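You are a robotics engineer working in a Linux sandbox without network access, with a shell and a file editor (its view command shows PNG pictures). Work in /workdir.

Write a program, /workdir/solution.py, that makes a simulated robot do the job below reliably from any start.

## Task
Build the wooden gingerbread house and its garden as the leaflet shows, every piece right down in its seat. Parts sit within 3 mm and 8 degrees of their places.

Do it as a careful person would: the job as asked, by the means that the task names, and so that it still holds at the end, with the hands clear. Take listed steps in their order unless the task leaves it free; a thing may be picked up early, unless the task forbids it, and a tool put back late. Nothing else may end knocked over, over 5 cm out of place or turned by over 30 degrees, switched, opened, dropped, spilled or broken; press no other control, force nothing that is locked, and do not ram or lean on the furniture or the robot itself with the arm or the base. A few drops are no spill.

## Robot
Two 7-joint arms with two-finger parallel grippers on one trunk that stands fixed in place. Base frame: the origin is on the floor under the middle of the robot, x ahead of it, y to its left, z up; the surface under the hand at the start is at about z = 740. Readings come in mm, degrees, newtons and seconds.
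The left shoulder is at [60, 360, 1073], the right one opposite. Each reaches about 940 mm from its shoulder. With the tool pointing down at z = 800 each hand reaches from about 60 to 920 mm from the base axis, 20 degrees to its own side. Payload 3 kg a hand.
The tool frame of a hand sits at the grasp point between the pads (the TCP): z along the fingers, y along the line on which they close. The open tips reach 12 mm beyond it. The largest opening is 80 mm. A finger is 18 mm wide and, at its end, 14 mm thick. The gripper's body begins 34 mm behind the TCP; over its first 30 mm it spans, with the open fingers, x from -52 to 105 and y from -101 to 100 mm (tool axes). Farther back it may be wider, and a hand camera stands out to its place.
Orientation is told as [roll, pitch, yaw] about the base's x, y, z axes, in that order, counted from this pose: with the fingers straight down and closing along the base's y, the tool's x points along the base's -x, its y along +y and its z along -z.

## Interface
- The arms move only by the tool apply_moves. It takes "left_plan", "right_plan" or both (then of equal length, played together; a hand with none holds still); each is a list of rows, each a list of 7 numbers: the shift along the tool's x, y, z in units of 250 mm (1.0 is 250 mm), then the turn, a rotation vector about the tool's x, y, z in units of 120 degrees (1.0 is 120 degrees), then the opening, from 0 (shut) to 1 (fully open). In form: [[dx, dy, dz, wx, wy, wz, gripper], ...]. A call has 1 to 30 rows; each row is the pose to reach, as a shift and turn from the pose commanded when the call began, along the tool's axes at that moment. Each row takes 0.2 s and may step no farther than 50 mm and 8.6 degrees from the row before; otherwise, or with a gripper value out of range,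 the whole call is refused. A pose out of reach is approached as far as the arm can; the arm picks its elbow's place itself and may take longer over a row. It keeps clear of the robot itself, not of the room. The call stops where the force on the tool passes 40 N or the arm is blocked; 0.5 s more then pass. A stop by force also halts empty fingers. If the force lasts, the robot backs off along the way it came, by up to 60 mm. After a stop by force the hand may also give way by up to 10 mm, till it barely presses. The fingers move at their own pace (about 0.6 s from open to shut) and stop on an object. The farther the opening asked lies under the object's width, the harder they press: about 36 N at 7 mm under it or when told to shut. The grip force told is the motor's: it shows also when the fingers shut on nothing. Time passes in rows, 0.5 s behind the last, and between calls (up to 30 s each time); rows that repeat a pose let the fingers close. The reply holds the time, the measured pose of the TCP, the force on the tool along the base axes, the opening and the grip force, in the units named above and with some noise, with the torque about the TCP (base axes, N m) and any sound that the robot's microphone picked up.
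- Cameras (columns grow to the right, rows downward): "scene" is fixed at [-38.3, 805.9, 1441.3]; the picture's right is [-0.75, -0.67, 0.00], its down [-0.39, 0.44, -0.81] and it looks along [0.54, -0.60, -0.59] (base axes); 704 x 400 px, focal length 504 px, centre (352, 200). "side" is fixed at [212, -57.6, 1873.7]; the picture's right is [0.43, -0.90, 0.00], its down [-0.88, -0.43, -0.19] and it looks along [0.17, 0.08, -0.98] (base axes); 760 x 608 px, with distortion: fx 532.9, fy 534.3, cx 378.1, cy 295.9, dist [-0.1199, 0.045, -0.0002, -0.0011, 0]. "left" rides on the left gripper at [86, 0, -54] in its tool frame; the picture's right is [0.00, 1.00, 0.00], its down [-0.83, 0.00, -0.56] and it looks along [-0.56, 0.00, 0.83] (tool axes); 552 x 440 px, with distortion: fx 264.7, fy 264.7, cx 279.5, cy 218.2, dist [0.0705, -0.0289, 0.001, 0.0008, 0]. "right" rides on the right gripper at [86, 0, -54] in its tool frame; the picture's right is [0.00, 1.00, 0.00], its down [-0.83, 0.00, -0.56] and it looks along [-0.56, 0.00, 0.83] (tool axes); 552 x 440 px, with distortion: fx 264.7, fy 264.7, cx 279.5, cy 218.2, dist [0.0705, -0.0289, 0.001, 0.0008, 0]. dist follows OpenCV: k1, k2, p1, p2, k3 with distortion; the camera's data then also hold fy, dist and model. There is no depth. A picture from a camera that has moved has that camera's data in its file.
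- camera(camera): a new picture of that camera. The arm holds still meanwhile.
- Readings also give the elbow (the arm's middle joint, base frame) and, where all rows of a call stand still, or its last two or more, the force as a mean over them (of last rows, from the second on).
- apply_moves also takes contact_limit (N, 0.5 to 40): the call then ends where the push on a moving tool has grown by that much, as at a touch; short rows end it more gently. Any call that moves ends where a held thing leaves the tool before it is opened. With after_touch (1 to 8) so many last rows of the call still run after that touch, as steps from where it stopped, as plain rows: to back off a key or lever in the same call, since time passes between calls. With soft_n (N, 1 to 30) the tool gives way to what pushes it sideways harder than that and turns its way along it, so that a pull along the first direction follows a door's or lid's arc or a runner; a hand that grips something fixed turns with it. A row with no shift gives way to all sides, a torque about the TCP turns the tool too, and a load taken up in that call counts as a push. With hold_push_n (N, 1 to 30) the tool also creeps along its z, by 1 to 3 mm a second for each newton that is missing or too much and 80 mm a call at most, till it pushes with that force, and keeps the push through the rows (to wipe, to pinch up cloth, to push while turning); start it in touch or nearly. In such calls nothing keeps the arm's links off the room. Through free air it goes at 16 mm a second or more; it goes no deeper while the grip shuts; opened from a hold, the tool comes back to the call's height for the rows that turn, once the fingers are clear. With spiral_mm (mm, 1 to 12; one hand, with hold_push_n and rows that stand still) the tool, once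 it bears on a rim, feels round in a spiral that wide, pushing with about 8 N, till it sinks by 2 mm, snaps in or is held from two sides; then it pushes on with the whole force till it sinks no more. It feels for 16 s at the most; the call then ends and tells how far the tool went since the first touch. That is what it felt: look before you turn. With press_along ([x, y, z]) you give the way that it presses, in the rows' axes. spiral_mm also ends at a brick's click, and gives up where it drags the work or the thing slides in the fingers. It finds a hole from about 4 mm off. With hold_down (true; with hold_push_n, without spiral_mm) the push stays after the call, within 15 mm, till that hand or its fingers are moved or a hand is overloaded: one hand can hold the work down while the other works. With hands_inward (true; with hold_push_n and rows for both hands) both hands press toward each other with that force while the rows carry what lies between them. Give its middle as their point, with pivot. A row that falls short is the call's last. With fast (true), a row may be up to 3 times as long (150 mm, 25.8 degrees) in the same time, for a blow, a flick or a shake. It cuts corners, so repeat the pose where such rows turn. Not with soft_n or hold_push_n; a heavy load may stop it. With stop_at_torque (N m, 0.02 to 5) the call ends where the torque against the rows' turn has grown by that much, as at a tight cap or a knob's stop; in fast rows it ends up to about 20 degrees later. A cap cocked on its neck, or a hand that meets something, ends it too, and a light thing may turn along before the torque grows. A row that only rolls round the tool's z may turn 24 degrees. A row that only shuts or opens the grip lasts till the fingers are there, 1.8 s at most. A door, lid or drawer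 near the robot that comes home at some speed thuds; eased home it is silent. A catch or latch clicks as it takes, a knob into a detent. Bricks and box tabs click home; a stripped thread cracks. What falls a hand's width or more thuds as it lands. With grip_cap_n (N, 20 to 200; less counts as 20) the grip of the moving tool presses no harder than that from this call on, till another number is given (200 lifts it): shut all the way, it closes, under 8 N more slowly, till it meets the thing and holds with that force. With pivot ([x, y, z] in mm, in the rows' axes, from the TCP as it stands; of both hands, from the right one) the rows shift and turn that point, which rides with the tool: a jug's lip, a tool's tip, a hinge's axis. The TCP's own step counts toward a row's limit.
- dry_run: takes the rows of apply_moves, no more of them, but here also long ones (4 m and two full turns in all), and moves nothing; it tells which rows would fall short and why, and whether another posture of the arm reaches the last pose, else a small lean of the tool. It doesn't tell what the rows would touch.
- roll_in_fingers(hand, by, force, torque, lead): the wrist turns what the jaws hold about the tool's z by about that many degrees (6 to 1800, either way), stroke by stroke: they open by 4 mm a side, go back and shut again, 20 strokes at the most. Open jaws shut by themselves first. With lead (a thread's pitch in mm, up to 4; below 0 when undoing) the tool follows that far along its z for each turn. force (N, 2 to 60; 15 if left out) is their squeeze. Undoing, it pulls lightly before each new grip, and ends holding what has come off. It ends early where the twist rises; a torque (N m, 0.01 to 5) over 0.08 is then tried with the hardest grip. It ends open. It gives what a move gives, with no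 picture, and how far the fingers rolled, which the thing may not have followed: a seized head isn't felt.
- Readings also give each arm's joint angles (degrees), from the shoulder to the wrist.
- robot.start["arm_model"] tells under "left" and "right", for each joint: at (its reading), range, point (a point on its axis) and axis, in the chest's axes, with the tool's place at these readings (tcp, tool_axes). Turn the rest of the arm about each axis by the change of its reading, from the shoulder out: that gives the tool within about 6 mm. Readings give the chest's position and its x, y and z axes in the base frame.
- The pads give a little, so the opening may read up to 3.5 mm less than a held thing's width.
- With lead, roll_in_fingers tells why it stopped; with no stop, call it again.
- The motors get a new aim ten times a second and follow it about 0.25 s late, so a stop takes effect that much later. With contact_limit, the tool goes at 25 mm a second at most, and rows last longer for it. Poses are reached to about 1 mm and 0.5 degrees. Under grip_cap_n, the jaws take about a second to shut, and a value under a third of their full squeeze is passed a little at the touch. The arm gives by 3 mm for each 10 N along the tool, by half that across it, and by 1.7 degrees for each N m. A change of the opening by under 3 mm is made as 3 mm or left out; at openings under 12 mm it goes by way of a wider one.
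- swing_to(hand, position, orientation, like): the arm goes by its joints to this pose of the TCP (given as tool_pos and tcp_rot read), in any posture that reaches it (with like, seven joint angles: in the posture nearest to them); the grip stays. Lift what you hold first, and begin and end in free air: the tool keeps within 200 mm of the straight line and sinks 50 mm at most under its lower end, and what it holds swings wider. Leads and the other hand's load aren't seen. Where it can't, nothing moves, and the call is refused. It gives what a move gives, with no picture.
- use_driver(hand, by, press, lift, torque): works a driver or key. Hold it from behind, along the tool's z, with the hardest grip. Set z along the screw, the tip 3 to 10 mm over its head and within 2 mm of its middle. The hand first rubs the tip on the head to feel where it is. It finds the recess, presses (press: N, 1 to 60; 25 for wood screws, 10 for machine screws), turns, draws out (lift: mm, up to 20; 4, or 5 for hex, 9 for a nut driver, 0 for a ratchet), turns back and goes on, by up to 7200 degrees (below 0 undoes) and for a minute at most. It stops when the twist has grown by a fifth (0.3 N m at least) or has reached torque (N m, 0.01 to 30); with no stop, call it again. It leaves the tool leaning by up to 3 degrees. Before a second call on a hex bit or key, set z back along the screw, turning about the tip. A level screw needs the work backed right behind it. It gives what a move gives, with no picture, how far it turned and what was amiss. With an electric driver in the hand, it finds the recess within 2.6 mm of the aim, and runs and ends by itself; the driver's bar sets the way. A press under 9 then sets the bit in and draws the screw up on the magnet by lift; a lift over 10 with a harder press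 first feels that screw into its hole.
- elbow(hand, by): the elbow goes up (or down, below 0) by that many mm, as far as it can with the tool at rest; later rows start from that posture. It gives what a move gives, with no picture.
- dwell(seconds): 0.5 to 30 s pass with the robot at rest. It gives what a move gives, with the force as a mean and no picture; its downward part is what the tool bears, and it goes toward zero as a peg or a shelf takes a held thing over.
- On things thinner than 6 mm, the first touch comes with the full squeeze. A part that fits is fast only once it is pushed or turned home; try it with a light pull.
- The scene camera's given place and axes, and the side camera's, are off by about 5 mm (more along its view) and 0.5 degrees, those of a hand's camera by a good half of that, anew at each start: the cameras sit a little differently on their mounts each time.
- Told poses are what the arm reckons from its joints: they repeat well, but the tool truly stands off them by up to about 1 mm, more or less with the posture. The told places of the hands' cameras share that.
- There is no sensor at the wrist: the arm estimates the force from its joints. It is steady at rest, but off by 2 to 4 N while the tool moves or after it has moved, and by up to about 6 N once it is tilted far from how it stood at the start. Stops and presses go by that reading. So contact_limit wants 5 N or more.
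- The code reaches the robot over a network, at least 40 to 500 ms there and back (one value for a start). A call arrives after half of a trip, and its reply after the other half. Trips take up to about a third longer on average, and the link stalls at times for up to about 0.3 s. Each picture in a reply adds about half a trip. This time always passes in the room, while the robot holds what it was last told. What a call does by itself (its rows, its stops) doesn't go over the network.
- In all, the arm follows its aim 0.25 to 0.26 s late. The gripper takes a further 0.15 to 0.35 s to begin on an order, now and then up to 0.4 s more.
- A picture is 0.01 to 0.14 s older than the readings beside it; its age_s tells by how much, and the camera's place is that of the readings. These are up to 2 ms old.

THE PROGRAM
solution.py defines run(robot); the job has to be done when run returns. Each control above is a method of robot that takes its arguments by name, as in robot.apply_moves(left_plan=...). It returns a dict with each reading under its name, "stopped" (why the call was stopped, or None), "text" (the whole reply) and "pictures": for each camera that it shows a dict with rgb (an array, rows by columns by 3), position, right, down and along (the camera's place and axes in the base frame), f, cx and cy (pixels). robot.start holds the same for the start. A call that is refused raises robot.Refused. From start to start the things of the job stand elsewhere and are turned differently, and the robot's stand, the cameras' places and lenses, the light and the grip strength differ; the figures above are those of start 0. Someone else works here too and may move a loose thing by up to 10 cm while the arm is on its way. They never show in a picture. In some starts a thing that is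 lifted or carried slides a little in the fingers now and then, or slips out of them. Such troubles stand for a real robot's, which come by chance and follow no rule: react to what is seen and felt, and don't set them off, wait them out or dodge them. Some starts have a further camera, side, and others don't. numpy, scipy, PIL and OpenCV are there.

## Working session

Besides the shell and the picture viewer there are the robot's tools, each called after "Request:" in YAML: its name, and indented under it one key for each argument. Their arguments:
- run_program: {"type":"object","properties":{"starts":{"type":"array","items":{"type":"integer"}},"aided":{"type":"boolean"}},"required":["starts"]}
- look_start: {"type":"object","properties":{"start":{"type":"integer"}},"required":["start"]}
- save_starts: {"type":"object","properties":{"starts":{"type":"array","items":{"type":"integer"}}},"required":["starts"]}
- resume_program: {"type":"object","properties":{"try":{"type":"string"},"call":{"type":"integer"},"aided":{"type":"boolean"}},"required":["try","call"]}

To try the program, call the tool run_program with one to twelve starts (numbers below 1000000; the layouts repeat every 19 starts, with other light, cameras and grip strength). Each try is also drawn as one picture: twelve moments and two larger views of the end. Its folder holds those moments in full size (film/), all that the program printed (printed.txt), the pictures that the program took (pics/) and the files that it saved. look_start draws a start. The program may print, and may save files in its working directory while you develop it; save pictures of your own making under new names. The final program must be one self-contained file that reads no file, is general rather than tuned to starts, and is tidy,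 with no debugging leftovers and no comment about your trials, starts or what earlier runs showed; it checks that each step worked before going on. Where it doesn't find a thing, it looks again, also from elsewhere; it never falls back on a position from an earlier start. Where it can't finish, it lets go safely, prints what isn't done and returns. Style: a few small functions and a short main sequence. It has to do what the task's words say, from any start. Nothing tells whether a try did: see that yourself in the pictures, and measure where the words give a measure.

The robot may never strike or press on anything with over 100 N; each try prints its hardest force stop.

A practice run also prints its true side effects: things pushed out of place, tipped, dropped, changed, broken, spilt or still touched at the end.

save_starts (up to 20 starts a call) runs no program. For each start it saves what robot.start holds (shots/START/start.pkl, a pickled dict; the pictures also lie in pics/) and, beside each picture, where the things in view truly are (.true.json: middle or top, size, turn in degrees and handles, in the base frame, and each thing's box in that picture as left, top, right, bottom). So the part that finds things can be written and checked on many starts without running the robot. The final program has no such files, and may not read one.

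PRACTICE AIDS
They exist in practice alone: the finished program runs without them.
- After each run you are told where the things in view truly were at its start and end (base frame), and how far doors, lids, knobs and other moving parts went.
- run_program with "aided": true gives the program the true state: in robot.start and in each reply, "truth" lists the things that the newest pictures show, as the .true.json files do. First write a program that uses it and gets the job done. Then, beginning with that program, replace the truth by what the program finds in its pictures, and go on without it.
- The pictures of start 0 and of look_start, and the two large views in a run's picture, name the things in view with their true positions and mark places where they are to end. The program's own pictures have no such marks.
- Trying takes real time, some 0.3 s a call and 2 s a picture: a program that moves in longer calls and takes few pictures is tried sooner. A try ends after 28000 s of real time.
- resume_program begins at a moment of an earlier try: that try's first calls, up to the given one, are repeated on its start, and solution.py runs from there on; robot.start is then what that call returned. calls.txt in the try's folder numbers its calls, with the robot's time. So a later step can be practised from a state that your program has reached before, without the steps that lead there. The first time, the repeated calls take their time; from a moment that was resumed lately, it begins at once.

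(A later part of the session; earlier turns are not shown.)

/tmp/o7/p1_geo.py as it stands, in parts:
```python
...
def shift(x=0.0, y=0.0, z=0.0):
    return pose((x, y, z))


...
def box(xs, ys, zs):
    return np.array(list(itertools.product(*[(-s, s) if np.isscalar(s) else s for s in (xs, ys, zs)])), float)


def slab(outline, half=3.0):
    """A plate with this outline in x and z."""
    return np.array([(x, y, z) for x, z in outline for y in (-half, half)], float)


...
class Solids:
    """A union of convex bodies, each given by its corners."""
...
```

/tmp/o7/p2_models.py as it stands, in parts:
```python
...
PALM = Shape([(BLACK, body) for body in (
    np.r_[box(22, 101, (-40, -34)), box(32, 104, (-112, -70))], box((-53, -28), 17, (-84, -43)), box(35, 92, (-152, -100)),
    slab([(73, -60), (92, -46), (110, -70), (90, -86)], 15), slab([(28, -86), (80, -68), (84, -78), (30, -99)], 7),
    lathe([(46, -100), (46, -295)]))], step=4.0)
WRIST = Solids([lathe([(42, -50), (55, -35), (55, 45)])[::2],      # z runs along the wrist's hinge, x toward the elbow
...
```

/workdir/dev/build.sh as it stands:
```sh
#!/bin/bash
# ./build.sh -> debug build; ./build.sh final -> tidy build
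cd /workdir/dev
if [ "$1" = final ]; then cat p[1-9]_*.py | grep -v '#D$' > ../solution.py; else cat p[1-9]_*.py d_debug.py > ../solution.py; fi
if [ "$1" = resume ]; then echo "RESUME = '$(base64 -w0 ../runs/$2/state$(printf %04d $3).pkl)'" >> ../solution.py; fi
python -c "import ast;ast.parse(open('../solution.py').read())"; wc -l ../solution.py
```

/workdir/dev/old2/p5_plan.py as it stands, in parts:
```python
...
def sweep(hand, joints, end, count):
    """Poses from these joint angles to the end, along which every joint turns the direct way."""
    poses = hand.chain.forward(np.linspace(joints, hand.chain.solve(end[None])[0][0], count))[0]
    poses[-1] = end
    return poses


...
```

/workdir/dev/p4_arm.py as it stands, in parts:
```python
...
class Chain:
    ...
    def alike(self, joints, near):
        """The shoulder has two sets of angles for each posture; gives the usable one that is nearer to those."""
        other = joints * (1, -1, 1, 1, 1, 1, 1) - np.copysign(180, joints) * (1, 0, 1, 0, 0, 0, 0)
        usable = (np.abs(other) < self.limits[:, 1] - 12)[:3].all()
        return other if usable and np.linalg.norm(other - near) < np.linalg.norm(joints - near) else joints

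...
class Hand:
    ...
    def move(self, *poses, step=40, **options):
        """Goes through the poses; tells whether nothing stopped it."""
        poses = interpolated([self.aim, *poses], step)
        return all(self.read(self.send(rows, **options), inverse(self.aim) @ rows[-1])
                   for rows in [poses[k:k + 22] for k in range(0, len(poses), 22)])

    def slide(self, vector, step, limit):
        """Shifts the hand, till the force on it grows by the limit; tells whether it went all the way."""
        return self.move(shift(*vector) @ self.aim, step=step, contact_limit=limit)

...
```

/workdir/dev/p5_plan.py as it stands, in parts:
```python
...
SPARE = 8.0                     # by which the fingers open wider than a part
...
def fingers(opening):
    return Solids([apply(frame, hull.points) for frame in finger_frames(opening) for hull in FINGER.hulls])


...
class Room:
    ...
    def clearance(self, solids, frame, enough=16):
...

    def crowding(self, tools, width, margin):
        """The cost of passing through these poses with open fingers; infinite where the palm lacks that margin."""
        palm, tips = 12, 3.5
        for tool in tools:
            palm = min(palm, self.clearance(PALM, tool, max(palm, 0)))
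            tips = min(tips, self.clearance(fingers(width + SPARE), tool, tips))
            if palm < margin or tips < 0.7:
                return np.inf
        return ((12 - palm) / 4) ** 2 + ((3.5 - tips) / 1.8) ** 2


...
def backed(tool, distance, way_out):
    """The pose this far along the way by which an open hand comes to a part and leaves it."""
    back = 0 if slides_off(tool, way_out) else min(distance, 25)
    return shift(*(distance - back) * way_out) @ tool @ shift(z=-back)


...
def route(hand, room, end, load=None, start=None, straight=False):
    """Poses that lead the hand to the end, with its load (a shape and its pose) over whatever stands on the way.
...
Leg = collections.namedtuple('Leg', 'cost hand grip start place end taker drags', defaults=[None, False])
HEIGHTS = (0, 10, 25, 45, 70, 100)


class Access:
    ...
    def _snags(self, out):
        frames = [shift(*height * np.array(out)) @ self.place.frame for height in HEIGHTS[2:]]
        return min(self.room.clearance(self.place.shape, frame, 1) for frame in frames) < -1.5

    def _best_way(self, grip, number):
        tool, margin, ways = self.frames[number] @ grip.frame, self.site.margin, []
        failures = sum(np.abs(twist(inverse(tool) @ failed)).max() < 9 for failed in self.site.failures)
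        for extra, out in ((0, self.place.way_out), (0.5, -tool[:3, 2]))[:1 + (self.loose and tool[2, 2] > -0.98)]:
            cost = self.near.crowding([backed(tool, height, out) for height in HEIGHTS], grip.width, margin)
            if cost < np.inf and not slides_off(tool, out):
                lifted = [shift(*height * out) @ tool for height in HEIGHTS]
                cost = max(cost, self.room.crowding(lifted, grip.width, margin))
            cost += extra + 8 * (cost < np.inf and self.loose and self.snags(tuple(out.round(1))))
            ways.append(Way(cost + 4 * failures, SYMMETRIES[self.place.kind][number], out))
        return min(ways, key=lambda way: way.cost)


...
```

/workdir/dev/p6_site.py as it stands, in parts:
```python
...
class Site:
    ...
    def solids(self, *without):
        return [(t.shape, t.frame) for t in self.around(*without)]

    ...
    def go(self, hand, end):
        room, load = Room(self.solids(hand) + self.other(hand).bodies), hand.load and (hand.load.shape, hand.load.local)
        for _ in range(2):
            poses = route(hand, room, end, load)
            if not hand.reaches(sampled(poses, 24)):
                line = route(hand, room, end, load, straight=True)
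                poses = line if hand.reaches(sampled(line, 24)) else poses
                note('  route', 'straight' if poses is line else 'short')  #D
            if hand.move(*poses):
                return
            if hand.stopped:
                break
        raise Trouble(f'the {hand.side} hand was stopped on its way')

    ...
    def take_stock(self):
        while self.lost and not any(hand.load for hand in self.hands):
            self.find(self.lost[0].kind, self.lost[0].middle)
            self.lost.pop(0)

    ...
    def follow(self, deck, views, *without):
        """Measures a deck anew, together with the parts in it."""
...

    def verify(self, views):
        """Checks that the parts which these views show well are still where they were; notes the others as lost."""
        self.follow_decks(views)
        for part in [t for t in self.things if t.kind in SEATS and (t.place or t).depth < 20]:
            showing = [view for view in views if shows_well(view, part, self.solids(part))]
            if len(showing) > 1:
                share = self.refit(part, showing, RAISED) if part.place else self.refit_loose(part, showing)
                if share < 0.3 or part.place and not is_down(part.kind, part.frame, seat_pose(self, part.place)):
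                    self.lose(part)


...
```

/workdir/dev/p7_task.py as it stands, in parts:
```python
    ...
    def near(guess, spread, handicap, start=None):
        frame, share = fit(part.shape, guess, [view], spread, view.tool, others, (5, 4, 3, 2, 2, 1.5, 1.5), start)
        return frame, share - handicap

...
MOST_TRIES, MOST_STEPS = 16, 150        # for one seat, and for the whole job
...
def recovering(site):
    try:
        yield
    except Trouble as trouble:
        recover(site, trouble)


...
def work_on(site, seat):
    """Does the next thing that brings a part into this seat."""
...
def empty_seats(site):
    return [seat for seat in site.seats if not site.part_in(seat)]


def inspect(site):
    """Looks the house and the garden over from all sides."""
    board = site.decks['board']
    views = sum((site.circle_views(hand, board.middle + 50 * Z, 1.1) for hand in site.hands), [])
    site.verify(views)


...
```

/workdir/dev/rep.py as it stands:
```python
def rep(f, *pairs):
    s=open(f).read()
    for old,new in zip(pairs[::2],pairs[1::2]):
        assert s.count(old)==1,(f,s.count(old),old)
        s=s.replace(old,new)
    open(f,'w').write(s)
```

```bash
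cd /workdir/dev; cat -n p7_task.py
```

```text
     1	# ---------------------------------------------------------------- moving one part
     2	
     3	def come_to(hand, tool, way_out, wide):
     4	    """Brings the open fingers gently round a part; tells whether they got there."""
     5	    if not hand.move(backed(tool, 25, way_out), backed(tool, 14, way_out), step=6, contact_limit=12):
     6	        return False
     7	    for aside in (0, 0.7, -0.7, 1.4, -1.4) if wide else (0,):
     8	        aim = tool @ shift(y=aside)
     9	        if wide:
    10	            hand.move(backed(aim, 9, way_out), step=4, contact_limit=10)
    11	        if hand.move(backed(aim, 4, way_out), step=3 if wide else 6, contact_limit=10):
    12	            hand.move(aim, step=2, contact_limit=10)
    13	        if np.linalg.norm((hand.frame - aim)[:3, 3]) < 1.8:
    14	            return True
    15	        hand.move(backed(hand.aim, 6, way_out), step=4)
    16	    return False
    17	
    18	
    19	def approach(site, hand, part, grip, way_out):
    20	    """Looks at a part from two distances; tells False if it has moved, so that the plan no longer fits."""
    21	    planned, views = part.frame, []
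    22	    for distance in (80, 36):
    23	        hand.move(backed(part.frame @ grip.frame, distance, way_out), step=20)
    24	        views.append(hand.look())
    25	        site.locate(part, views[-1:])
    26	        if np.abs(twist(inverse(planned) @ part.frame)).max() > 6:
    27	            return False
    28	    site.locate(part, views)
    29	    return True
    30	
    31	
    32	def is_held(part, grip, width):
    33	    """Tells by the opening whether the fingers have closed on this part, and on nothing else."""
    34	    if grip.play < ROUGH:
    35	        return grip.width - 3.5 < width < grip.width + 1.5
    36	    return 2.5 < width < (8 if part.kind in PLATES else OPEN)
    37	
    38	
    39	def take(site, hand, part, grip, way_out):
    40	    """Grips a part; tells False if it had moved."""
    41	    if not approach(site, hand, part, grip, way_out):
    42	        return False
    43	    tool = part.frame @ grip.frame
    44	    if come_to(hand, tool, way_out, grip.width + SPARE > OPEN):
    45	        hand.set_opening(0)
    46	        note('gripped', part.kind, hand.width, twist(inverse(tool) @ hand.frame))  #D
    47	        if is_held(part, grip, hand.width):
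    48	            error = twist(inverse(hand.frame) @ tool) * (1, 0, 1, *((0, 1, 0) if grip.play < 1 else (1, 1, 1)))
    49	            hand.doubt = 1.5 if part.carrier in site.hands else 0.3
    50	            part.put(hand.frame @ untwist(error) @ inverse(grip.frame), hand)
    51	            part.place, part.urgent, hand.load, hand.grip, hand.hold = None, False, part, grip, part.local
    52	            return True
    53	        hand.set_opening(grip.width + SPARE)
    54	    site.failures.append(tool)
    55	    part.misses += 1
    56	    hand.move(backed(hand.aim, 25, way_out), backed(hand.aim, 80, way_out), step=10)
    57	    raise Trouble(f'the fingers missed the {part.kind}')
    58	
    59	
    60	def pick(site, part, leg):
    61	    """Grips the part and lifts it clear; tells whether it is held as planned."""
    62	    hand, way_out, depth = leg.hand, leg.start.out, part.place.depth if part.place else 0
    63	    part.put(part.frame @ leg.start.twin, part.carrier)
    64	    hand.opening = min(leg.grip.width + SPARE, OPEN)
    65	    site.travel(hand, backed(part.frame @ leg.grip.frame, 80, way_out), part.frame @ leg.grip.frame)
    66	    if not take(site, hand, part, leg.grip, way_out):
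    67	        return False
    68	    if not hand.slide((depth + 6) * way_out, 4, 20):
    69	        raise Trouble(f'the {part.kind} does not come loose')
    70	    hand.move(shift(*(20 if depth else 45) * way_out) @ hand.aim, step=10)
    71	    if leg.grip.play < ROUGH and leg.grip not in UPRIGHT_GRIPS[part.kind]:
    72	        check_load(site, hand, hand.look())
    73	    return as_planned(leg)
    74	
    75	
    76	def drag(site, part, leg):
    77	    """Presses two fingertips lightly on a lying plate and draws it along."""
    78	    hand, tool = leg.hand, part.frame @ leg.grip.frame
    79	    hand.opening = leg.grip.width + SPARE
    80	    site.travel(hand, backed(tool, 80, leg.start.out), tool)
    81	    if not approach(site, hand, part, leg.grip, leg.start.out):
    82	        return
    83	    hand.move(backed(tool, 25, leg.start.out), step=10)
    84	    hand.move(tool, shift(z=-8) @ tool, step=2, contact_limit=7)
    85	    for target in interpolated([tool, leg.place.frame @ leg.grip.frame], 20):
    86	        target[2, 3] = hand.aim[2, 3]
    87	        hand.move(target, step=2, hold_push_n=7, press_along=(-hand.frame[2, :3]).tolist())
    88	    hand.move(shift(z=70) @ hand.aim, step=10)
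    89	    part.local = leg.place.frame
    90	    site.locate(part, [hand.look()])
    91	
    92	
    93	def as_planned(leg):
    94	    error = twist(leg.hand.load.local @ leg.grip.frame)
    95	    return np.linalg.norm(error[:3]) < 3 and np.linalg.norm(error[3:]) < 5 and leg.hand.grip.play == leg.grip.play
    96	
    97	
    98	def check_load(site, hand, view):
    99	    """Measures how the part lies in the fingers; the more it would have moved, the better the picture has to match."""
   100	    part, others, before = hand.load, site.solids(hand.load), view.tool @ hand.hold
   101	    play, doubt = hand.grip.play, hand.doubt
   102	    axes = pinch_poses((view.tool[:3, 3], view.tool[:3, 1]), -Z)[0]
   103	    sure, least = (0.85, 0.6) if part.kind in PLATES else (0.7, 0.36)       # a plate seen edge-on matches easily
   104	
   105	    def slid(depth, along, reaches=(2, 2, 1.5, 1.5)):
   106	        spread = [doubt, 0.15, along, play, max(play, 1.3 * doubt), play]
   107	        return fit(part.shape, shift(*depth * axes[:3, 2]) @ before, [view], spread, axes, others, reaches)
   108	
   109	    def near(guess, spread, handicap, start=None):
   110	        frame, share = fit(part.shape, guess, [view], spread, view.tool, others, (5, 4, 3, 2, 2, 1.5, 1.5), start)
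   111	        return frame, share - handicap
   112	
   113	    still, share = best([slid(0, doubt), slid(0, doubt, (5, 4, 3, 2, 1.5, 1.5))])
   114	    results = [(still, share + 0.08)]
   115	    results += [result for result in (slid(depth, 2) for depth in (-4, -1.5, 1.5, 4, 7, 10, 13, 16, 19))
   116	                if np.linalg.norm((result[0] - still)[:3, 3]) > 1.5]
   117	    if best(results)[1] < sure:
   118	        shifted, turned = [5, 0.15, 5, play, play, play], [5, 0.15, 5, 2 * play, 7, 3 * play]
   119	        starts = view.tool @ jittered(hand.hold[None], inverse(hand.hold)[:3, 3], turned, 2000)
   120	        for start in [best(results)[0], *climb(part.shape, starts, [Evidence(view)], [0.7] * 6, 12, 4)[:4]]:
   121	            results += [near(before, shifted, 0.06, start), near(before, turned, 0.11, start)]
   122	        results += [near(view.tool @ turn(Y, side * angle) @ hand.hold, [2, 0.15, 2, play, 4, play], 0.11)
   123	                    for angle in range(8, 65, 8) for side in (-1, 1)]
   124	    frame, share = best(results)
   125	    note('load', part.kind, twist(inverse(view.tool) @ frame @ inverse(hand.hold)), share, 'still' if frame is still else 'MOVED', results[0][1], views=[view], show=[(part.shape, frame)], others=others)  #D
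   126	    if share < least:
   127	        hand.grip = dataclasses.replace(hand.grip, play=ROUGH)
   128	        return
   129	    part.put(frame, hand)
   130	    if frame is not still or max(play, doubt) > 1:
   131	        hand.hold = part.local
   132	
   133	
   134	def hand_over(site, leg):
   135	    """Holds the part out, and takes it with the other hand."""
   136	    giver, part, (taker, grip) = leg.hand, leg.hand.load, leg.taker
   137	    site.travel(giver, leg.place.frame @ leg.grip.frame)
   138	    check_load(site, giver, giver.look())
   139	    tool, held = part.frame @ grip.frame, giver.grip
   140	    ahead = tool @ shift(z=-130)
   141	    if not as_planned(leg) or not taker.reaches([*sampled(route(taker, Room(site.solids()), ahead)), tool]):
   142	        return
   143	    taker.opening = min(grip.width + SPARE, OPEN)
   144	    site.go(taker, ahead)
   145	    if take(site, taker, part, grip, -tool[:3, 2]):
   146	        giver.load = None
   147	        giver.set_opening(held.width + SPARE)
   148	        giver.move(giver.aim @ shift(z=-40), step=6, contact_limit=15)
   149	        giver.move(giver.aim @ shift(z=-60), step=20)
   150	        check_load(site, taker, taker.look())
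   151	
   152	
   153	def sight(site, hand, place, views):
   154	    """Adds a view of the held part and the place that it goes to, and measures both."""
   155	    views.append(hand.look())
   156	    check_load(site, hand, views[-1])
   157	    site.follow(place.carrier, views[-1:])
   158	    site.focus(place, views[-2:])
   159	    for bearer in bearers_of(site, place):
   160	        site.refit(bearer, views[-2:], SEATED)
   161	
   162	
   163	def height_over(site, part, place):
   164	    return (part.frame - seat_pose(site, place))[:3, 3] @ place.way_out
   165	
   166	
   167	def descend(site, hand, place):
   168	    """Lowers the held part along the place's axis till it touches something; slowly at the rim and at the bottom."""
   169	    for level, step in ((place.depth + 3, 3), (place.depth - 6, 1.5), (4, 5), (-10, 1.5)):
   170	        way = height_over(site, hand.load, place) - level
   171	        if way > 2 and not hand.slide(-way * place.way_out, step, 9):
   172	            break
   173	
   174	
   175	def push_home(site, leg, spiral):
   176	    """Lowers the held part, presses and feels round if it stops short; tells whether it has gone in."""
   177	    hand, part, place = leg.hand, leg.hand.load, leg.place
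   178	    descend(site, hand, place)
   179	    note('pushed', part.kind, height_over(site, part, place) < 1.8, twist(inverse(seat_pose(site, place) @ leg.end.twin) @ part.frame))  #D
   180	    for options in ({}, {'spiral_mm': spiral})[:2 if spiral else 1]:
   181	        before = height_over(site, part, place)
   182	        if before > 1.8 + SHORT * (place in site.stores):
   183	            hand.press(-place.way_out, **options)
   184	            note('felt', part.kind, twist(inverse(seat_pose(site, place) @ leg.end.twin) @ part.frame))  #D
   185	            if 1.8 < height_over(site, part, place) < before - 2:
   186	                descend(site, hand, place)
   187	    if hand.grip.play > 1:
   188	        check_load(site, hand, hand.look())
   189	    upright = part.frame[:3, 2] @ place.frame[:3, 2] > np.cos(np.radians(5))
   190	    return upright and height_over(site, part, place) < 0.4 * place.depth
   191	
   192	
   193	def insert(site, leg):
   194	    """Puts the held part right down into the place; tells False if it has slid, so that the plan no longer fits."""
   195	    hand, part, place, views = leg.hand, leg.hand.load, leg.place, []
   196	
   197	    def aim(height):
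   198	        return shift(*height * place.way_out) @ seat_pose(site, place) @ leg.end.twin @ inverse(part.local)
   199	
   200	    site.travel(hand, aim(place.depth + 55), aim(0))
   201	    sight(site, hand, place, views)
   202	    for spiral in (0, 4, 4, 6):
   203	        hand.move(aim(place.depth + 12), step=15)
   204	        sight(site, hand, place, views)
   205	        if not as_planned(leg):
   206	            return False
   207	        hand.move(aim(place.depth + 8), step=5)
   208	        if OFFSET and spiral < 6: hand.move(aim(place.depth + 8) @ turn(Z, (a := RANDOM.uniform(0, 360))) @ shift(x=OFFSET) @ turn(Z, -a), step=5)  #D
   209	        if push_home(site, leg, spiral):
   210	            if spiral and bearers_of(site, place):
   211	                hand.move(aim(height_over(site, part, place) + 0.5), step=1, contact_limit=9)
   212	            return True
   213	        hand.slide((place.depth + 4 - height_over(site, part, place)) * place.way_out, 5, 25)
   214	    site.failures += [aim(0)] * 2
   215	    hand.move(aim(place.depth + 30), step=15)
   216	    raise Trouble(f'the {part.kind} does not go in')
   217	
   218	
   219	def lay_down(site, leg):
   220	    """Lowers the held part onto a free spot till it touches."""
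   221	    tool = leg.place.frame @ leg.end.twin @ inverse(leg.hand.load.local)
   222	    site.travel(leg.hand, shift(z=40) @ tool, tool)
   223	    if leg.hand.slide((0, 0, -34), 4, 10):
   224	        leg.hand.slide((0, 0, -10), 1.5, 7)
   225	
   226	
   227	def let_go(site, leg):
   228	    """Opens the fingers, backs off and checks that the part has stayed in the place."""
   229	    hand, part, place = leg.hand, leg.hand.load, leg.place
   230	    doubtful = not is_down(part.kind, part.frame, seat_pose(site, place))
   231	    hand.load, part.place = None, place if place.depth else None
   232	    part.put(seat_pose(site, place) @ leg.end.twin, place.carrier)
   233	    hand.set_opening(hand.grip.width + SPARE)
   234	    tool = hand.aim
   235	    hand.move(backed(tool, 15, place.way_out), step=5, contact_limit=15)
   236	    hand.move(backed(tool, 25, place.way_out), backed(tool, 60, place.way_out), step=20)
   237	    views = [hand.look()]
   238	    if not place.depth:
   239	        site.locate(part, views)
   240	        return
   241	    site.follow(place.carrier, views, part)
   242	    share = site.refit(part, views, RAISED)
   243	    if share < 0.68 or doubtful or not is_down(part.kind, part.frame, seat_pose(site, place)):
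   244	        views += site.circle_views(hand, part.middle, 0.75)
   245	        site.follow(place.carrier, views, part)
   246	        share = site.refit(part, views, RAISED, seat_pose(site, place) @ leg.end.twin)
   247	    note('left', part.kind, share, len(views), twist(inverse(seat_pose(site, place) @ leg.end.twin) @ part.frame))  #D
   248	    if share < 0.4 or not is_down(part.kind, part.frame, seat_pose(site, place)):
   249	        site.lose(part)
   250	        raise Trouble(f'the {part.kind} did not stay in its place')
   251	
   252	
   253	def carry_out(site, part, leg):
   254	    """Takes a part along a leg, as far as things stay as they were planned."""
   255	    note('LEG', part.kind, leg.hand.side, round(leg.cost, 1), leg.grip.width, leg.grip.play, twist(leg.grip.frame @ DOWN), 'drag' if leg.drags else 'goal' if leg.place in site.seats else 'hand' if leg.taker else 'hole' if leg.place.depth else 'spot')  #D
   256	    if leg.drags:
   257	        drag(site, part, leg)
   258	    elif not leg.hand.load and not pick(site, part, leg):
   259	        return
   260	    elif leg.taker:
   261	        hand_over(site, leg)
   262	    elif not leg.place.depth:
   263	        lay_down(site, leg)
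   264	        let_go(site, leg)
   265	    elif insert(site, leg):
   266	        let_go(site, leg)
   267	
   268	
   269	# ---------------------------------------------------------------- the job
   270	
   271	MOST_TRIES, MOST_STEPS = 16, 150        # for one seat, and for the whole job
   272	
   273	
   274	def recover(site, trouble):
   275	    """After trouble, notes what the hands have lost and takes them away."""
   276	    print(f'Trying again: {trouble}.')
   277	    note('TROUBLE', trouble)  #D
   278	    for hand in site.hands:
   279	        if hand.load and (isinstance(trouble, Slip) or hand.width < 2):
   280	            part, hand.load = hand.load, None
   281	            site.lose(part)
   282	        with contextlib.suppress(Trouble):
   283	            if hand.frame[2, 3] < 960:
   284	                hand.slide((0, 0, 50), 10, 20)
   285	    for hand in site.hands:
   286	        with contextlib.suppress(Trouble):
   287	            site.park(hand)
   288	
   289	
   290	@contextlib.contextmanager
   291	def recovering(site):
   292	    try:
   293	        yield
   294	    except Trouble as trouble:
   295	        recover(site, trouble)
   296	
   297	
   298	def candidates(site, kind):
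   299	    """The parts to be moved next: the one in hand, else any that are in the way, else those of this kind."""
   300	    parts = [t for t in site.things if t.kind in SEATS and t.place not in site.seats]
   301	    held = [t for t in parts if t.carrier in site.hands]
   302	    own = sorted((t for t in parts if t.kind == kind), key=lambda t: (t.misses // 2, t.frame[2, 2] > 0.95))
   303	    strays = [t for t in parts if t.urgent
   304	              or not t.place and over(site.decks['board'], apply(t.frame, t.shape.cloud)).any()]
   305	    later = [t for t in topmost(site) if own and ORDER.index(kind) < min(ORDER.index(t.kind), ORDER.index('roof'))]
   306	    return held or later or strays or own
   307	
   308	
   309	def topmost(site):
   310	    """The seated parts of the last step that has been done."""
   311	    seated = [t for t in site.things if t.place in site.seats]
   312	    return [t for t in seated if t.kind == max((t.kind for t in seated), key=ORDER.index)]
   313	
   314	
   315	def obstacles(site, part):
   316	    """The parts that keep the hand from this one and can be taken away next; the house comes down in reverse order."""
   317	    def freed_by(gone):
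   318	        return any(ways_to_pick(site, part, site.solids(part, *gone), rough) for rough in (False, True))
   319	
   320	    distances = {t: np.linalg.norm(t.middle - part.middle) for t in site.around(part) if t.kind in SEATS}
   321	    others = sorted(distances, key=distances.get)
   322	    movable = [t for t in others if t.place not in site.seats and distances[t] < 200]
   323	    if freed_by(movable):
   324	        return sorted(movable[:4], key=lambda t: not freed_by([t]))
   325	    part.urgent = freed_by(others)
   326	    return [t for t in others if t in topmost(site) and part.urgent]
   327	
   328	
   329	def next_leg(site, seat, parts):
   330	    """The part to move, and how: toward the seat if possible, else to a better place, else what is in its way."""
   331	    holds = list(itertools.product(site.hands, UPRIGHT_GRIPS[seat.kind]))
   332	    for deck in site.decks.values():
   333	        deck.local = rested(deck.shape, deck.frame, TABLE_Z)
   334	    for site.margin in MARGINS:
   335	        if parts[0].kind == seat.kind and not ways_to_hold(site, seat, holds, site.solids(*parts)):
   336	            continue
   337	        for part in parts:
   338	            if part.kind == seat.kind and (leg := plan(site, part, seat)):
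   339	                return part, leg
   340	        for part in [part for part in parts if part.place not in site.stores]:
   341	            if leg := plan_away(site, part, part.kind != seat.kind) or plan_drag(site, part):
   342	                return part, leg
   343	        for part in obstacles(site, parts[0]) if site.margin < MARGINS[0] else ():
   344	            if leg := plan_away(site, part):
   345	                return part, leg
   346	    if parts[0].carrier not in site.hands:
   347	        site.lose(parts[0])
   348	    raise Trouble(f'no grip brings the {parts[0].kind} any further')
   349	
   350	
   351	def work_on(site, seat):
   352	    """Does the next thing that brings a part into this seat."""
   353	    dump_state(site)  #D
   354	    if parts := candidates(site, seat.kind):
   355	        carry_out(site, *next_leg(site, seat, parts))
   356	    else:
   357	        site.find(seat.kind, seat.middle)
   358	
   359	
   360	def gets_hemmed_in(site, part):
   361	    """Tells whether a part will be much harder to grip where it lies once the house is up."""
   362	    house = [(seat.shape, seat.frame) for seat in site.seats if seat.kind not in ('gumdrop', 'fence')]
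   363	    staying = [(t.shape, t.frame) for t in site.around(part) if t.kind not in (*ORDER[:5], 'gumdrop')]
   364	    later, now = (min([way.cost for way in ways_to_pick(site, part, solids).values()], default=99)
   365	                  for solids in (staying + house, staying))
   366	    note('ahead', part.kind, part.middle, later, now)  #D
   367	    return later > now + 5
   368	
   369	
   370	def clear_ahead(site):
   371	    """Stands those small parts in the tray that would be hemmed in by the house."""
   372	    with recovering(site):
   373	        site.take_stock()
   374	    for part in [t for t in site.things if t.kind in ('chimney', 'gumdrop')]:
   375	        for _ in range(4 if gets_hemmed_in(site, part) else 0):
   376	            stores = [store for store in spare_holes(site, part.kind) if store.carrier is site.decks['tray']]
   377	            if stores and part in site.things and not part.place:
   378	                dump_state(site)  #D
   379	                with recovering(site):
   380	                    carry_out(site, *next_leg(site, stores[0], [part]))
   381	
   382	
   383	def empty_seats(site):
   384	    return [seat for seat in site.seats if not site.part_in(seat)]
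   385	
   386	
   387	def inspect(site):
   388	    """Looks the house and the garden over from all sides."""
   389	    board = site.decks['board']
   390	    views = sum((site.circle_views(hand, board.middle + 50 * Z, 1.1) for hand in site.hands), [])
   391	    site.verify(views)
   392	
   393	
   394	def build(site):
   395	    """Fills the seats in their order, and again any that is found empty later."""
   396	    tries = collections.Counter()
   397	    for _ in range(MOST_STEPS):
   398	        if not site.lost and not empty_seats(site):
   399	            return
   400	        with recovering(site):
   401	            site.take_stock()
   402	            for seat in empty_seats(site)[:1]:
   403	                tries[seat] += 1
   404	                if tries[seat] > MOST_TRIES:
   405	                    return
   406	                work_on(site, seat)
   407	            if not empty_seats(site):
   408	                inspect(site)
   409	
   410	
   411	def report(site):
   412	    missing = [seat.kind for seat in empty_seats(site)] if site.seats else ['everything']
   413	    print(f'Not done. Still to be seated: {", ".join(missing)}.' if missing else 'The house and its garden are built.')
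   414	
   415	
   416	def finish(site):
   417	    """Sets down what a hand still holds, and takes both hands away."""
   418	    for hand in site.hands:
   419	        with contextlib.suppress(Trouble):
   420	            if hand.load and (leg := plan_away(site, hand.load)):
   421	                carry_out(site, hand.load, leg)
   422	        with contextlib.suppress(Trouble):
   423	            if hand.load:
   424	                hand.slide((0, 0, TABLE_Z - hand.frame[2, 3]), 5, 8)
   425	                hand.load = None
   426	                hand.set_opening(hand.width + SPARE)
   427	                hand.slide((0, 0, 60), 10, 20)
   428	        with contextlib.suppress(Trouble):
   429	            site.park(hand)
   430	
   431	
   432	def run(robot):
   433	    site = Site(robot)
   434	    try:
   435	        if load_state(site): site.survey = site.take_stock; globals()['clear_ahead'] = lambda site: 0  #D
   436	        site.survey()
   437	        clear_ahead(site)
   438	        build(site)
   439	    except Exception as error:      # whatever ends the work, the hands still have to let go safely
   440	        print(f'Stopped: {error}.')
   441	        note(traceback.format_exc())  #D
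   442	    report(site)
   443	    finish(site)
   444	
   445	
```

```bash
cd /workdir/dev; cat > /tmp/ed1.py <<'EOF'
from rep import rep
rep('p2_models.py',
"""    np.r_[box(22, 101, (-40, -34)), box(32, 104, (-112, -70))], box((-53, -28), 17, (-84, -43)),
    box(35, 92, (-152, -100)), slab([(73, -60), (92, -46), (110, -70), (90, -86)], 15),
""",
"""    np.r_[box(22, 75, (-40, -34)), box(15, 93, (-40, -34)), box(16, 101, (-70, -42)), box(32, 104, (-112, -70)),
          box((-52, -28), 15, (-84, -43))],
    box(35, 92, (-152, -100)), slab([(73, -60), (92, -46), (110, -70), (90, -86)], 15),
""")
rep('p5_plan.py',
'''    def crowding(self, tools, width, margin):
        """The cost of passing through these poses with open fingers; infinite where the palm lacks that margin."""
        palm, tips = 12, 3.5
        for tool in tools:
            palm = min(palm, self.clearance(PALM, tool, max(palm, 0)))
            tips = min(tips, self.clearance(fingers(width + SPARE), tool, tips))
            if palm < margin or tips < 0.7:
                return np.inf
        return ((12 - palm) / 4) ** 2 + ((3.5 - tips) / 1.8) ** 2
''',
'''    def sweep(self, solids, start, end, enough):
        """The clearance all along the straight way between two poses that are turned alike."""
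        way = (end - start)[:3, 3] @ start[:3, :3]
        return self.clearance(swept(solids, *way.round()), start, max(enough, 0))


@functools.lru_cache(2000)
def swept(solids, *way):
    """The space that these bodies pass through when they are shifted this way."""
    return Solids([np.r_[hull.points, hull.points + way] for hull in solids.hulls])
''',
'''HEIGHTS = (0, 10, 25, 45, 70, 100)
''','''HEIGHTS = (0, 25, 70)
''',
'''        frames = [shift(*height * np.array(out)) @ self.place.frame for height in HEIGHTS[2:]]
        return min(self.room.clearance(self.place.shape, frame, 1) for frame in frames) < -1.5
''',
'''        frames = [shift(*height * np.array(out)) @ self.place.frame for height in (25, 100)]
        return self.room.sweep(self.place.shape, *frames, 1) < -1.5

    def _crowding(self, room, tools, width):
        """The cost of taking open fingers through these poses and then straight up; infinite if they would touch."""
        tools, tips = [*tools, shift(z=90) @ tools[-1]], 3.5
        gap = min(12, self.room.sweep(fingers(width + SPARE), *tools[-2:], 12))
        for stretch in zip(tools, tools[1:]):
            gap = min(gap, room.sweep(PALM, *stretch, gap))
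            tips = min(tips, room.sweep(fingers(width + SPARE), *stretch, tips))
            if gap < self.site.margin or tips < 0.7:
                return np.inf
        return ((12 - gap) / 4) ** 2 + ((3.5 - tips) / 1.8) ** 2
''',
'''        tool, margin, ways = self.frames[number] @ grip.frame, self.site.margin, []
''','''        tool, ways = self.frames[number] @ grip.frame, []
''',
'''            cost = self.near.crowding([backed(tool, height, out) for height in HEIGHTS], grip.width, margin)
''','''            cost = self._crowding(self.near, [backed(tool, height, out) for height in HEIGHTS], grip.width)
''',
'''                cost = max(cost, self.room.crowding(lifted, grip.width, margin))
''','''                cost = max(cost, self._crowding(self.room, lifted, grip.width))
''')
rep('p4_arm.py',
'''    def slide(self, vector, step, limit):
''','''    def follow(self, route):
        """Goes along a route; the fingers open no wider till the hand has risen to the first of its poses."""
        wanted, self.opening = self.opening, min(self.opening, self.width)
        risen = wanted < self.width + 3 or self.move(route[0])
        self.opening = wanted
        return risen and self.move(*route)

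    def slide(self, vector, step, limit):
''')
rep('p6_site.py',
'''            if hand.move(*poses):
''','''            if hand.follow(poses):
''',
'''    def verify(self, views):
''','''    def verify(self, views, least=0.3):
''',
'''                if share < 0.3 or part.place and not''','''                if share < least or part.place and not''')
rep('p7_task.py',
'''    site.verify(views)
''','''    site.verify(views, 0.55)
''',
'''    tries = collections.Counter()
    for _ in range(MOST_STEPS):
        if not site.lost and not empty_seats(site):
            return
        with recovering(site):
            site.take_stock()
            for seat in empty_seats(site)[:1]:
                tries[seat] += 1
                if tries[seat] > MOST_TRIES:
                    return
                work_on(site, seat)
            if not empty_seats(site):
                inspect(site)
''','''    tries, inspected = collections.Counter(), False
    for _ in range(MOST_STEPS):
        with recovering(site):
            site.take_stock()
            seat = next(iter(empty_seats(site)), None)
            tries[seat] += 1
            if tries[seat] > MOST_TRIES or inspected and not seat:
                return
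            inspected = False
            if seat:
                work_on(site, seat)
            else:
                inspect(site)
                inspected = True
''',
'''    """Fills the seats in their order, and again any that is found empty later."""''',
'''    """Fills the seats in their order, looks the work over, and fills again any seat that is found empty."""''')
EOF
python /tmp/ed1.py; ./build.sh; cat t13.py; cat /tmp/old_a.txt | head -60; cat d_debug.py
```

```text
2345 ../solution.py
from dbg import *
class R:
    def dry_run(s,**k): return {'text':''}
def truth_site(i):
    r=R(); r.start=pickle.load(open(f'../shots/{i}/start.pkl','rb')); site=Site(r); site.park=lambda h:0; B,Tr,Rk=true_decks(i); t=truth(i)
    site.bounds=np.array([[min(x['centre'][0] for x in t[9:])-50,-620],[1000,640]])
    L=shift(B[0,3]+230,B[1,3],740)@turn(Z,-90)
    for k,f in(('tray',Tr),('rack',Rk),('board',B),('leaflet',L)):
        site.search=lambda *a,**kw:f; site.add_fixture(k,[])
    for k,j,z in(('beam',9,746),('roof',10,746),('roof',11,746),('chimney',12,751),('gumdrop',15,752)):
        f=tpose(t[j],z)
        if t[j]['tilt']>45: f=tpose(t[j],740)@RESTS[k][1]
        site.things.append(Thing(k,f))
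    return site
def simulate(site,part,seat,n=5):
    s=''
    for _ in range(n):
        leg=plan(site,part,seat)
        if not leg and not part.place: leg=plan_away(site,part,False); s+='AWAY:'
        if not leg: s+='FAIL'; break
        if leg.grip.play>=ROUGH: s+='R'
        s+=f"{leg.hand.side[0]}{leg.cost:.0f}w{leg.grip.width}/{np.degrees(np.arctan2(-leg.grip.frame[2,0],-leg.grip.frame[2,2])):.0f}"
        pl=leg.place; leg.hand.load=None
        if leg.taker:
            h,g=leg.taker; part.carrier,part.local,part.place,h.load,h.grip=h,inverse(g.frame),None,part,g; s+='>H>'; continue
        part.put(pl.frame if pl.depth else shift(z=-2)@pl.frame,pl.carrier); part.place=pl if pl.depth else None
        if pl is seat: break
        s+='>o>' if pl.depth else '>_>'
    for h in site.hands: h.load=None
    part.put(seat.frame,seat.carrier); part.place=seat
    return s
if __name__=='__main__':
  for i in map(int,sys.argv[1:]):
    site=truth_site(i); g=site.things[-1].local; out=[]; t=time.time()
    for seat in site.seats:
        free=candidates(site,seat.kind)
        if not free: site.things.append(Thing('gumdrop',g)); free=site.things[-1:]
        t0=time.time(); s=simulate(site,free[0],seat)
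        out.append(seat.kind[:2]+':'+s+(f'({time.time()-t0:.0f}s)' if time.time()-t0>5 else ''))
    print(i,' '.join(out),round(time.time()-t),flush=True)
0 po:l0w20/0 po:l0w20/0 po:l0w20/0 po:r0w20/0 wa:l6w6/-35 wa:l6w6/-35 ga:l0w6/0 ga:l0w6/0 be:r0w14/0 ro:r3w18/-15(15s) ro:l3w18/-15(11s) ch:l0w24/0(6s) lo:l0w10/10 lo:r0w10/10 gu:r10w18/37(10s) gu:r10w18/37(9s) gu:r2w18/20(10s) gu:r2w18/20(9s) fe:l4w56/-25 fe:r3w56/-25 85
1 po:l0w20/0 po:r0w20/0 po:r0w20/0 po:r0w20/0 wa:l6w6/-35 wa:l6w6/-35 ga:l0w6/0 ga:l0w6/0 be:l1w14/10 ro:l3w18/-15(13s) ro:l4w18/28(9s) ch:l0w24/0 lo:r7w10/0>o>l1w10/10 lo:r0w10/10 gu:l10w18/37(10s) gu:l10w18/37(10s) gu:l2w18/20(10s) gu:l2w18/20(10s) fe:l4w56/-25 fe:r3w56/-25 81
2 po:l0w20/0 po:r0w20/0 po:r0w20/0 po:r0w20/0 wa:l6w6/-35 wa:l6w6/-35 ga:l0w6/0 ga:l0w6/0 be:l0w14/0 ro:l3w18/15(11s) ro:l3w18/15(10s) ch:l0w24/0 lo:r1w10/-25 lo:r0w10/10 gu:r15w18/20>o>l9w18/40(16s) gu:r15w18/20>o>r10w18/40(16s) gu:r2w18/20(7s) gu:r2w18/20(7s) fe:r4w56/-25 fe:r3w56/-25 83
3 po:r0w20/0 po:r0w20/0 po:r0w20/0 po:r0w20/0 wa:l6w6/-35 wa:l6w6/-35 ga:l0w6/0 ga:l0w6/0 be:l0w14/0 ro:r3w18/15(12s) ro:l3w18/-15(13s) ch:r14w24/71 lo:r0w10/10 lo:r0w10/10 gu:r15w18/0>o>l9w18/40(15s) gu:r15w18/0>o>l10w18/40(15s) gu:r3w18/15(9s) gu:r3w18/15(8s) fe:r6w56/-40 fe:r3w56/-25 88
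4 po:l0w20/0 po:r0w20/0 po:r0w20/0 po:r0w20/0 wa:l6w6/-35 wa:l6w6/-35 ga:l0w6/0 ga:l0w6/0 be:l0w14/0 ro:l3w18/15(13s) ro:l3w18/15(11s) ch:r0w24/0 lo:r3w10/0 lo:r0w10/10 gu:r10w18/37(9s) gu:r10w18/37(9s) gu:r2w18/20(10s) gu:r2w18/20(9s) fe:r7w56/-40 fe:r3w56/-25 78
5 po:l0w20/0 po:l0w20/0 po:l0w20/0 po:l0w20/0 wa:l6w6/-35 wa:l6w6/-35 ga:l0w6/0 ga:l0w6/0 be:r0w14/0 ro:r3w18/-15(13s) ro:l3w18/-15(12s) ch:r0w24/0 lo:l0w10/10 lo:l0w10/10 gu:r10w18/37(10s) gu:r10w18/37(10s) gu:r2w18/20(9s) gu:r2w18/20(9s) fe:l4w56/-25 fe:l3w56/-25 83


# ---- debugging harness
import pickle, time, traceback, os
np.set_printoptions(precision=2, suppress=True, linewidth=200, legacy='1.25')
_LOG = []; _STATE = {'n': 0, 't': 0, 'pic': 0}
def note(*a, views=None, show=None, others=()):
    tag = ''
    if views is not None:
        _STATE['n'] += 1; tag = f" #{_STATE['n']}"
        try:
            v = max(views, key=lambda v: len(visible_edges(*show[0], v, others))) if len(views) > 2 else views[-1]
            im = cv2.resize(v.image[:, :, ::-1].astype(np.uint8), None, fx=2, fy=2, interpolation=cv2.INTER_CUBIC)
            for shape, T in show:
                idx = visible_edges(shape, T, v, others)
                if len(idx):
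                    px = v.project(apply(inverse(v.camera) @ T, shape.edges[idx])); _, _, _, off, st = match_edges(shape, T, v, idx, 1.5)
                    for p, o, s in zip(px, off, st):
                        cv2.circle(im, (int((p[0] + .5) * 16 - 4), int((p[1] + .5) * 16 - 4)), 7, (0, 255, 0) if abs(o) < 1 and s > .4 else (255, 0, 255), -1, cv2.LINE_AA, 3)
            cv2.imwrite(f"ov{_STATE['n']:04d}.jpg", im[::-1, ::-1], [1, 88])
        except Exception as e: tag += f' ({e})'
    with open('log.txt', 'a') as f: print(f"{_STATE['t']:.0f}s c{len(_LOG)} p{_STATE['pic']}", *[round(float(x), 2) if isinstance(x, (float, np.floating)) else x for x in a], tag, file=f)
RESUME = None; OFFSET = 0; DROP = {}; STOP_AT = None; _RND = np.random.default_rng()
def _all(site): return site.things + site.seats + site.stores + site.lost
def state_of(site):
    everything = _all(site)
    everything += [t.place for t in site.things if t.place and t.place not in everything]
    ix = lambda t: None if t is None else t.side if isinstance(t, Hand) else everything.index(t)
    return dict(n=(len(site.things), len(site.seats), len(site.stores), len(site.lost)), bounds=site.bounds, failures=site.failures,
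                things=[(t.kind, t.local, ix(t.carrier), t.depth, ix(t.place) if t not in site.lost else None) for t in everything],
                loads=[(ix(h.load), h.grip and vars(h.grip)) for h in site.hands],
                hands=[{k: getattr(h, k) for k in ('mount', 'tint', 'offset', 'bias', 'opening', 'reading', 'width', 'joints')} for h in site.hands])
def dump_state(site):
    _STATE['site'] = site
    if STOP_AT and site.seats and empty_seats(site)[0].kind == STOP_AT: raise SystemError('practice ends here')
    pickle.dump(state_of(site), open(f'state{len(_LOG):04d}.pkl', 'wb'))
def restore(site, st):
    ts = [Thing(k, l, None, d) for k, l, c, d, p in st['things']]
    for t, (k, l, c, d, p) in zip(ts, st['things']):
        t.carrier = None if c is None else site.hands[c == 'right'] if isinstance(c, str) else ts[c]; t.place = None if p is None else ts[p]
    a, b, c, d = (*st['n'], 0)[:4]; site.things, site.seats, site.stores = ts[:a], ts[a:a + b], ts[a + b:a + b + c]; site.bounds = st['bounds']
    site.lost = ts[a + b + c:a + b + c + d]; site.failures = st.get('failures', [])
    site.decks = {t.kind: t for t in site.things if t.kind in STOCK}
    for h, d in zip(site.hands, st['hands']): vars(h).update(d); h.commanded = h.reading
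    for h, (l, g) in zip(site.hands, st.get('loads', [])): h.load = None if l is None else ts[l]; h.grip = g and Grip(**g); h.hold = h.load and h.load.local; h.doubt = 0.3
    return site
def load_state(site):
    if RESUME:
        import base64; sts = [pickle.loads(base64.b64decode(r)) for r in RESUME.split()]
        return restore(site, min(sts, key=lambda st: sum(np.abs(d['reading'] - h.reading).sum() for h, d in zip(site.hands, st['hands']))))
class _Spy:
    def __init__(s, robot): s.r = robot; s.start = robot.start; s.Refused = robot.Refused
    def drop(s, name, k):
        for h in _STATE['site'].hands if 'site' in _STATE and name == 'apply_moves' and len(k) == 1 else ():
            rows = k.get(h.side + '_plan')
            if not h.load: _STATE[h.side] = False
            if rows and h.load and len(rows) >= 8 and not _STATE.get(h.side):
                _STATE[h.side] = True
                if DROP.get(h.load.kind, 0) > 0 and _RND.random() < 0.7:
                    DROP[h.load.kind] -= 1; n = int(_RND.integers(1, len(rows) - 2))
                    rows = [row[:6] + [min(1, (h.width + 6) / 80) if i >= n - 2 else row[6]] for i, row in enumerate(rows[:n + 2])]
                    s.r.apply_moves(**{h.side + '_plan': rows}); r = s.r.apply_moves(**{h.side + '_plan': [[0.] * 7] * 3})
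                    note('PRACTICE DROP', h.load.kind, n, r[h.side + '_tool_pos'])
                    return {**r, 'stopped': 'the held thing left the tool'}
    def __getattr__(s, name):
        def call(**k):
            r = s.drop(name, k) or getattr(s.r, name)(**k); _STATE['t'] = r.get('t', _STATE['t'])
            q = dict(r)
            if name == 'camera':
                _STATE['pic'] += 1
                q['pictures'] = {c: {**p, 'rgb': cv2.imencode('.png', p['rgb'])[1]} for c, p in r['pictures'].items()}
            _LOG.append((name, k, q))
            with open('replies.pkl', 'ab') as f: pickle.dump(_LOG[-1], f)
            _LOG[-1] = None
            if r.get('stopped') and 'as was asked' not in r['stopped'] or 'out of reach' in r['text'] or 'fall short' in r['text']:
                note('  stop', name, (r.get('stopped') or [l for l in r['text'].split('\n') if 'reach' in l or 'short' in l][0])[:130], *[r.get(x[:-5] + '_ft_force') for x in k if x.endswith('_plan')])
            if 'spiral_mm' in k: note('  spiral', r['text'][:400].replace('\n', ' | '))
            snd = [l for l in r['text'].split('\n') if 'sound' in l.lower() or 'heard' in l.lower()]
            snd += [l for l in r['text'].split('\n') if 'leant' in l]
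            if snd: note('  sound', snd)
            return r
        return call
_run = run
def run(robot):
    t = time.time(); pickle.dump(robot.start, open('start.pkl', 'wb'))
    try: _run(_Spy(robot))
    except Exception: note(traceback.format_exc()); print(traceback.format_exc()[-600:])
    import resource; note('END cpu', time.process_time(), 'wall', time.time() - t, 'rss', resource.getrusage(resource.RUSAGE_SELF).ru_maxrss // 1024)Traceback (most recent call last):
  File "/tmp/ed1.py", line 1, in <module>
    from rep import rep
ModuleNotFoundError: No module named 'rep'
```

```bash
cd /workdir/dev; PYTHONPATH=. python /tmp/ed1.py; ./build.sh; export OMP_NUM_THREADS=1; (python t13.py 0 1 2 3 > /tmp/new_a.txt 2>&1 &) ; python t13.py 10 11 12 13 > /tmp/new_b.txt 2>&1; sleep 20; cat /tmp/new_a.txt; echo; cat /tmp/new_b.txt; echo; cat /tmp/old_b.txt
```

```text
2366 ../solution.py
0 po:l0w20/0 po:l0w20/0 po:l0w20/0 po:r0w20/0 wa:l6w6/-35 wa:l6w6/35 ga:l0w6/0 ga:l0w6/0 be:r0w14/0 ro:r3w18/-15(10s) ro:l3w18/-15(9s) ch:l0w24/0 lo:l0w10/10 lo:r0w10/10 gu:r10w18/37(6s) gu:r10w18/37(5s) gu:r2w18/20(6s) gu:r2w18/20(5s) fe:r3w56/25 fe:r3w56/25 56
1 po:l0w20/0 po:r0w20/0 po:r0w20/0 po:r0w20/0 wa:l6w6/-35 wa:l6w6/35 ga:l0w6/0 ga:l0w6/0 be:l1w14/10 ro:l3w18/-15(8s) ro:l4w18/28(6s) ch:l0w24/0 lo:r7w10/0>o>l1w10/10 lo:r0w10/10 gu:l10w18/37(8s) gu:l10w18/37(8s) gu:l2w18/20(8s) gu:l2w18/20(8s) fe:l3w56/25 fe:r3w56/-25 61
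2 po:l0w20/0 po:r0w20/0 po:r0w20/0 po:r0w20/0 wa:l6w6/-35 wa:r6w6/35 ga:l0w6/0 ga:l0w6/0 be:l0w14/0 ro:l3w18/15(9s) ro:l3w18/15(8s) ch:l0w24/0 lo:r1w10/-25 lo:r0w10/10 gu:r17w18/20>o>l11w18/37(15s) gu:r16w18/20>o>r11w18/37(14s) gu:r2w18/20(8s) gu:r2w18/20(9s) fe:r2w56/25 fe:r3w56/25 78
3 po:r0w20/0 po:r0w20/0 po:r0w20/0 po:r0w20/0 wa:l6w6/-35 wa:r6w6/35 ga:l0w6/0 ga:l0w6/0 be:l0w14/0 ro:r3w18/15(8s) ro:l3w18/-15(8s) ch:r13w24/-71 lo:r0w10/10 lo:r0w10/10 gu:r19w18/20>o>l11w18/37(14s) gu:r18w18/20>o>l11w18/37(14s) gu:r4w18/20(8s) gu:r4w18/20(8s) fe:r5w56/-40 fe:r3w56/25 73

10 po:l0w20/0 po:l0w20/0 po:l0w20/0 po:r0w20/0 wa:l6w6/35 wa:r6w6/35 ga:l0w6/0 ga:l0w6/0 be:l1w14/-10 ro:r3w18/-15(9s) ro:l3w18/-15(8s) ch:r6w24/-58 lo:l0w10/10 lo:r0w10/10 gu:l10w18/37(8s) gu:l10w18/37(8s) gu:l2w18/20(8s) gu:l2w18/20(8s) fe:l2w56/25 fe:l3w56/25 63
11 po:l0w20/0 po:l0w20/0 po:l0w20/-10 po:r0w20/0 wa:l6w6/-35 wa:l6w6/35 ga:l0w6/0 ga:l0w6/0 be:r0w14/0 ro:l3w18/-15(8s) ro:l3w18/-15(7s) ch:l0w24/0 lo:l0w10/10 lo:r0w10/10 gu:l10w18/37(7s) gu:l10w18/37(7s) gu:l2w18/20(7s) gu:l2w18/20(7s) fe:l2w56/25 fe:l3w56/25 59
12 po:l0w20/0 po:l0w20/0 po:r0w20/0 po:r0w20/0 wa:l6w6/35 wa:r6w6/35 ga:l0w6/0 ga:l0w6/0 be:l0w14/0 ro:l3w18/15(9s) ro:l3w18/-15(8s) ch:r0w24/0 lo:l0w10/10 lo:r0w10/10 gu:AWAY:Rl8w19/-25>_>r10w18/37(28s) gu:AWAY:Rl8w19/-25>_>r10w18/37(29s) gu:AWAY:Rl8w19/-25>_>l2w18/20(28s) gu:AWAY:Rl8w19/-25>_>l2w18/20(30s) fe:r7w56/28 fe:r3w56/25 148
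13 po:l1w20/10 po:r0w20/0 po:r0w20/0 po:r0w20/0 wa:l6w6/35 wa:l6w6/35 ga:l0w6/0 ga:l0w6/0 be:l0w14/0 ro:r3w18/-15(9s) ro:l3w18/-15(8s) ch:r0w24/0 lo:r3w10/0 lo:r0w10/10 gu:r10w18/37(7s) gu:r10w18/37(6s) gu:l2w18/20(7s) gu:l2w18/20(7s) fe:r2w56/25 fe:r3w56/25 56

10 po:l0w20/0 po:l0w20/0 po:l0w20/0 po:r0w20/0 wa:l6w6/-35 wa:l6w6/-35 ga:l0w6/0 ga:l0w6/0 be:l1w14/10 ro:r3w18/-15(13s) ro:l3w18/-15(12s) ch:r6w24/-58 lo:l0w10/10 lo:r0w10/10 gu:l10w18/37(11s) gu:l10w18/37(10s) gu:l2w18/20(11s) gu:l2w18/20(10s) fe:l4w56/-25 fe:r3w56/-25 82
11 po:l0w20/0 po:l0w20/0 po:l0w20/10 po:r0w20/0 wa:l6w6/-35 wa:l6w6/-35 ga:l0w6/0 ga:l0w6/0 be:r0w14/0 ro:l3w18/-15(12s) ro:l3w18/-15(10s) ch:l0w24/0 lo:l0w10/10 lo:r0w10/10 gu:l10w18/37(10s) gu:l10w18/37(10s) gu:l2w18/20(10s) gu:l2w18/20(10s) fe:l4w56/-25 fe:l3w56/-25 82
12 po:l0w20/0 po:l0w20/0 po:r0w20/0 po:r0w20/0 wa:l6w6/-35 wa:l6w6/35 ga:l0w6/0 ga:l0w6/0 be:l0w14/0 ro:l3w18/15(11s) ro:l3w18/-15(10s) ch:r0w24/0 lo:l0w10/10 lo:r0w10/10 gu:AWAY:Rl8w19/-25>_>l10w18/37(24s) gu:AWAY:Rl8w19/-25>_>l12w18/37(25s) gu:AWAY:Rl8w19/-25>_>l2w18/20(27s) gu:AWAY:Rl8w19/-25>_>l2w18/20(29s) fe:r10w56/-21 fe:r3w56/-25 141
13 po:l1w20/10 po:r0w20/0 po:r0w20/0 po:r0w20/0 wa:l6w6/-35 wa:l6w6/-35 ga:l0w6/0 ga:l0w6/0 be:l0w14/0 ro:r3w18/-15(13s) ro:l3w18/-15(11s) ch:r0w24/0 lo:r3w10/0 lo:r0w10/10 gu:r10w18/37(12s) gu:r10w18/37(12s) gu:l2w18/20(12s) gu:l2w18/20(11s) fe:r4w56/-25 fe:r3w56/-25 86
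14 po:r0w20/0 po:r0w20/0 po:r0w20/0 po:r0w20/0 wa:l6w6/-35 wa:l6w6/-35 ga:l0w6/0 ga:l0w6/0 be:l1w14/10 ro:r4w18/-40(11s) ro:l3w18/-15(12s) ch:r5w24/10 lo:r0w10/10 lo:r1w10/10 gu:r10w18/37(9s) gu:r10w18/37(9s) gu:r2w18/20(8s) gu:r2w18/20(8s) fe:r4w56/-25 fe:r3w56/-25 70
```

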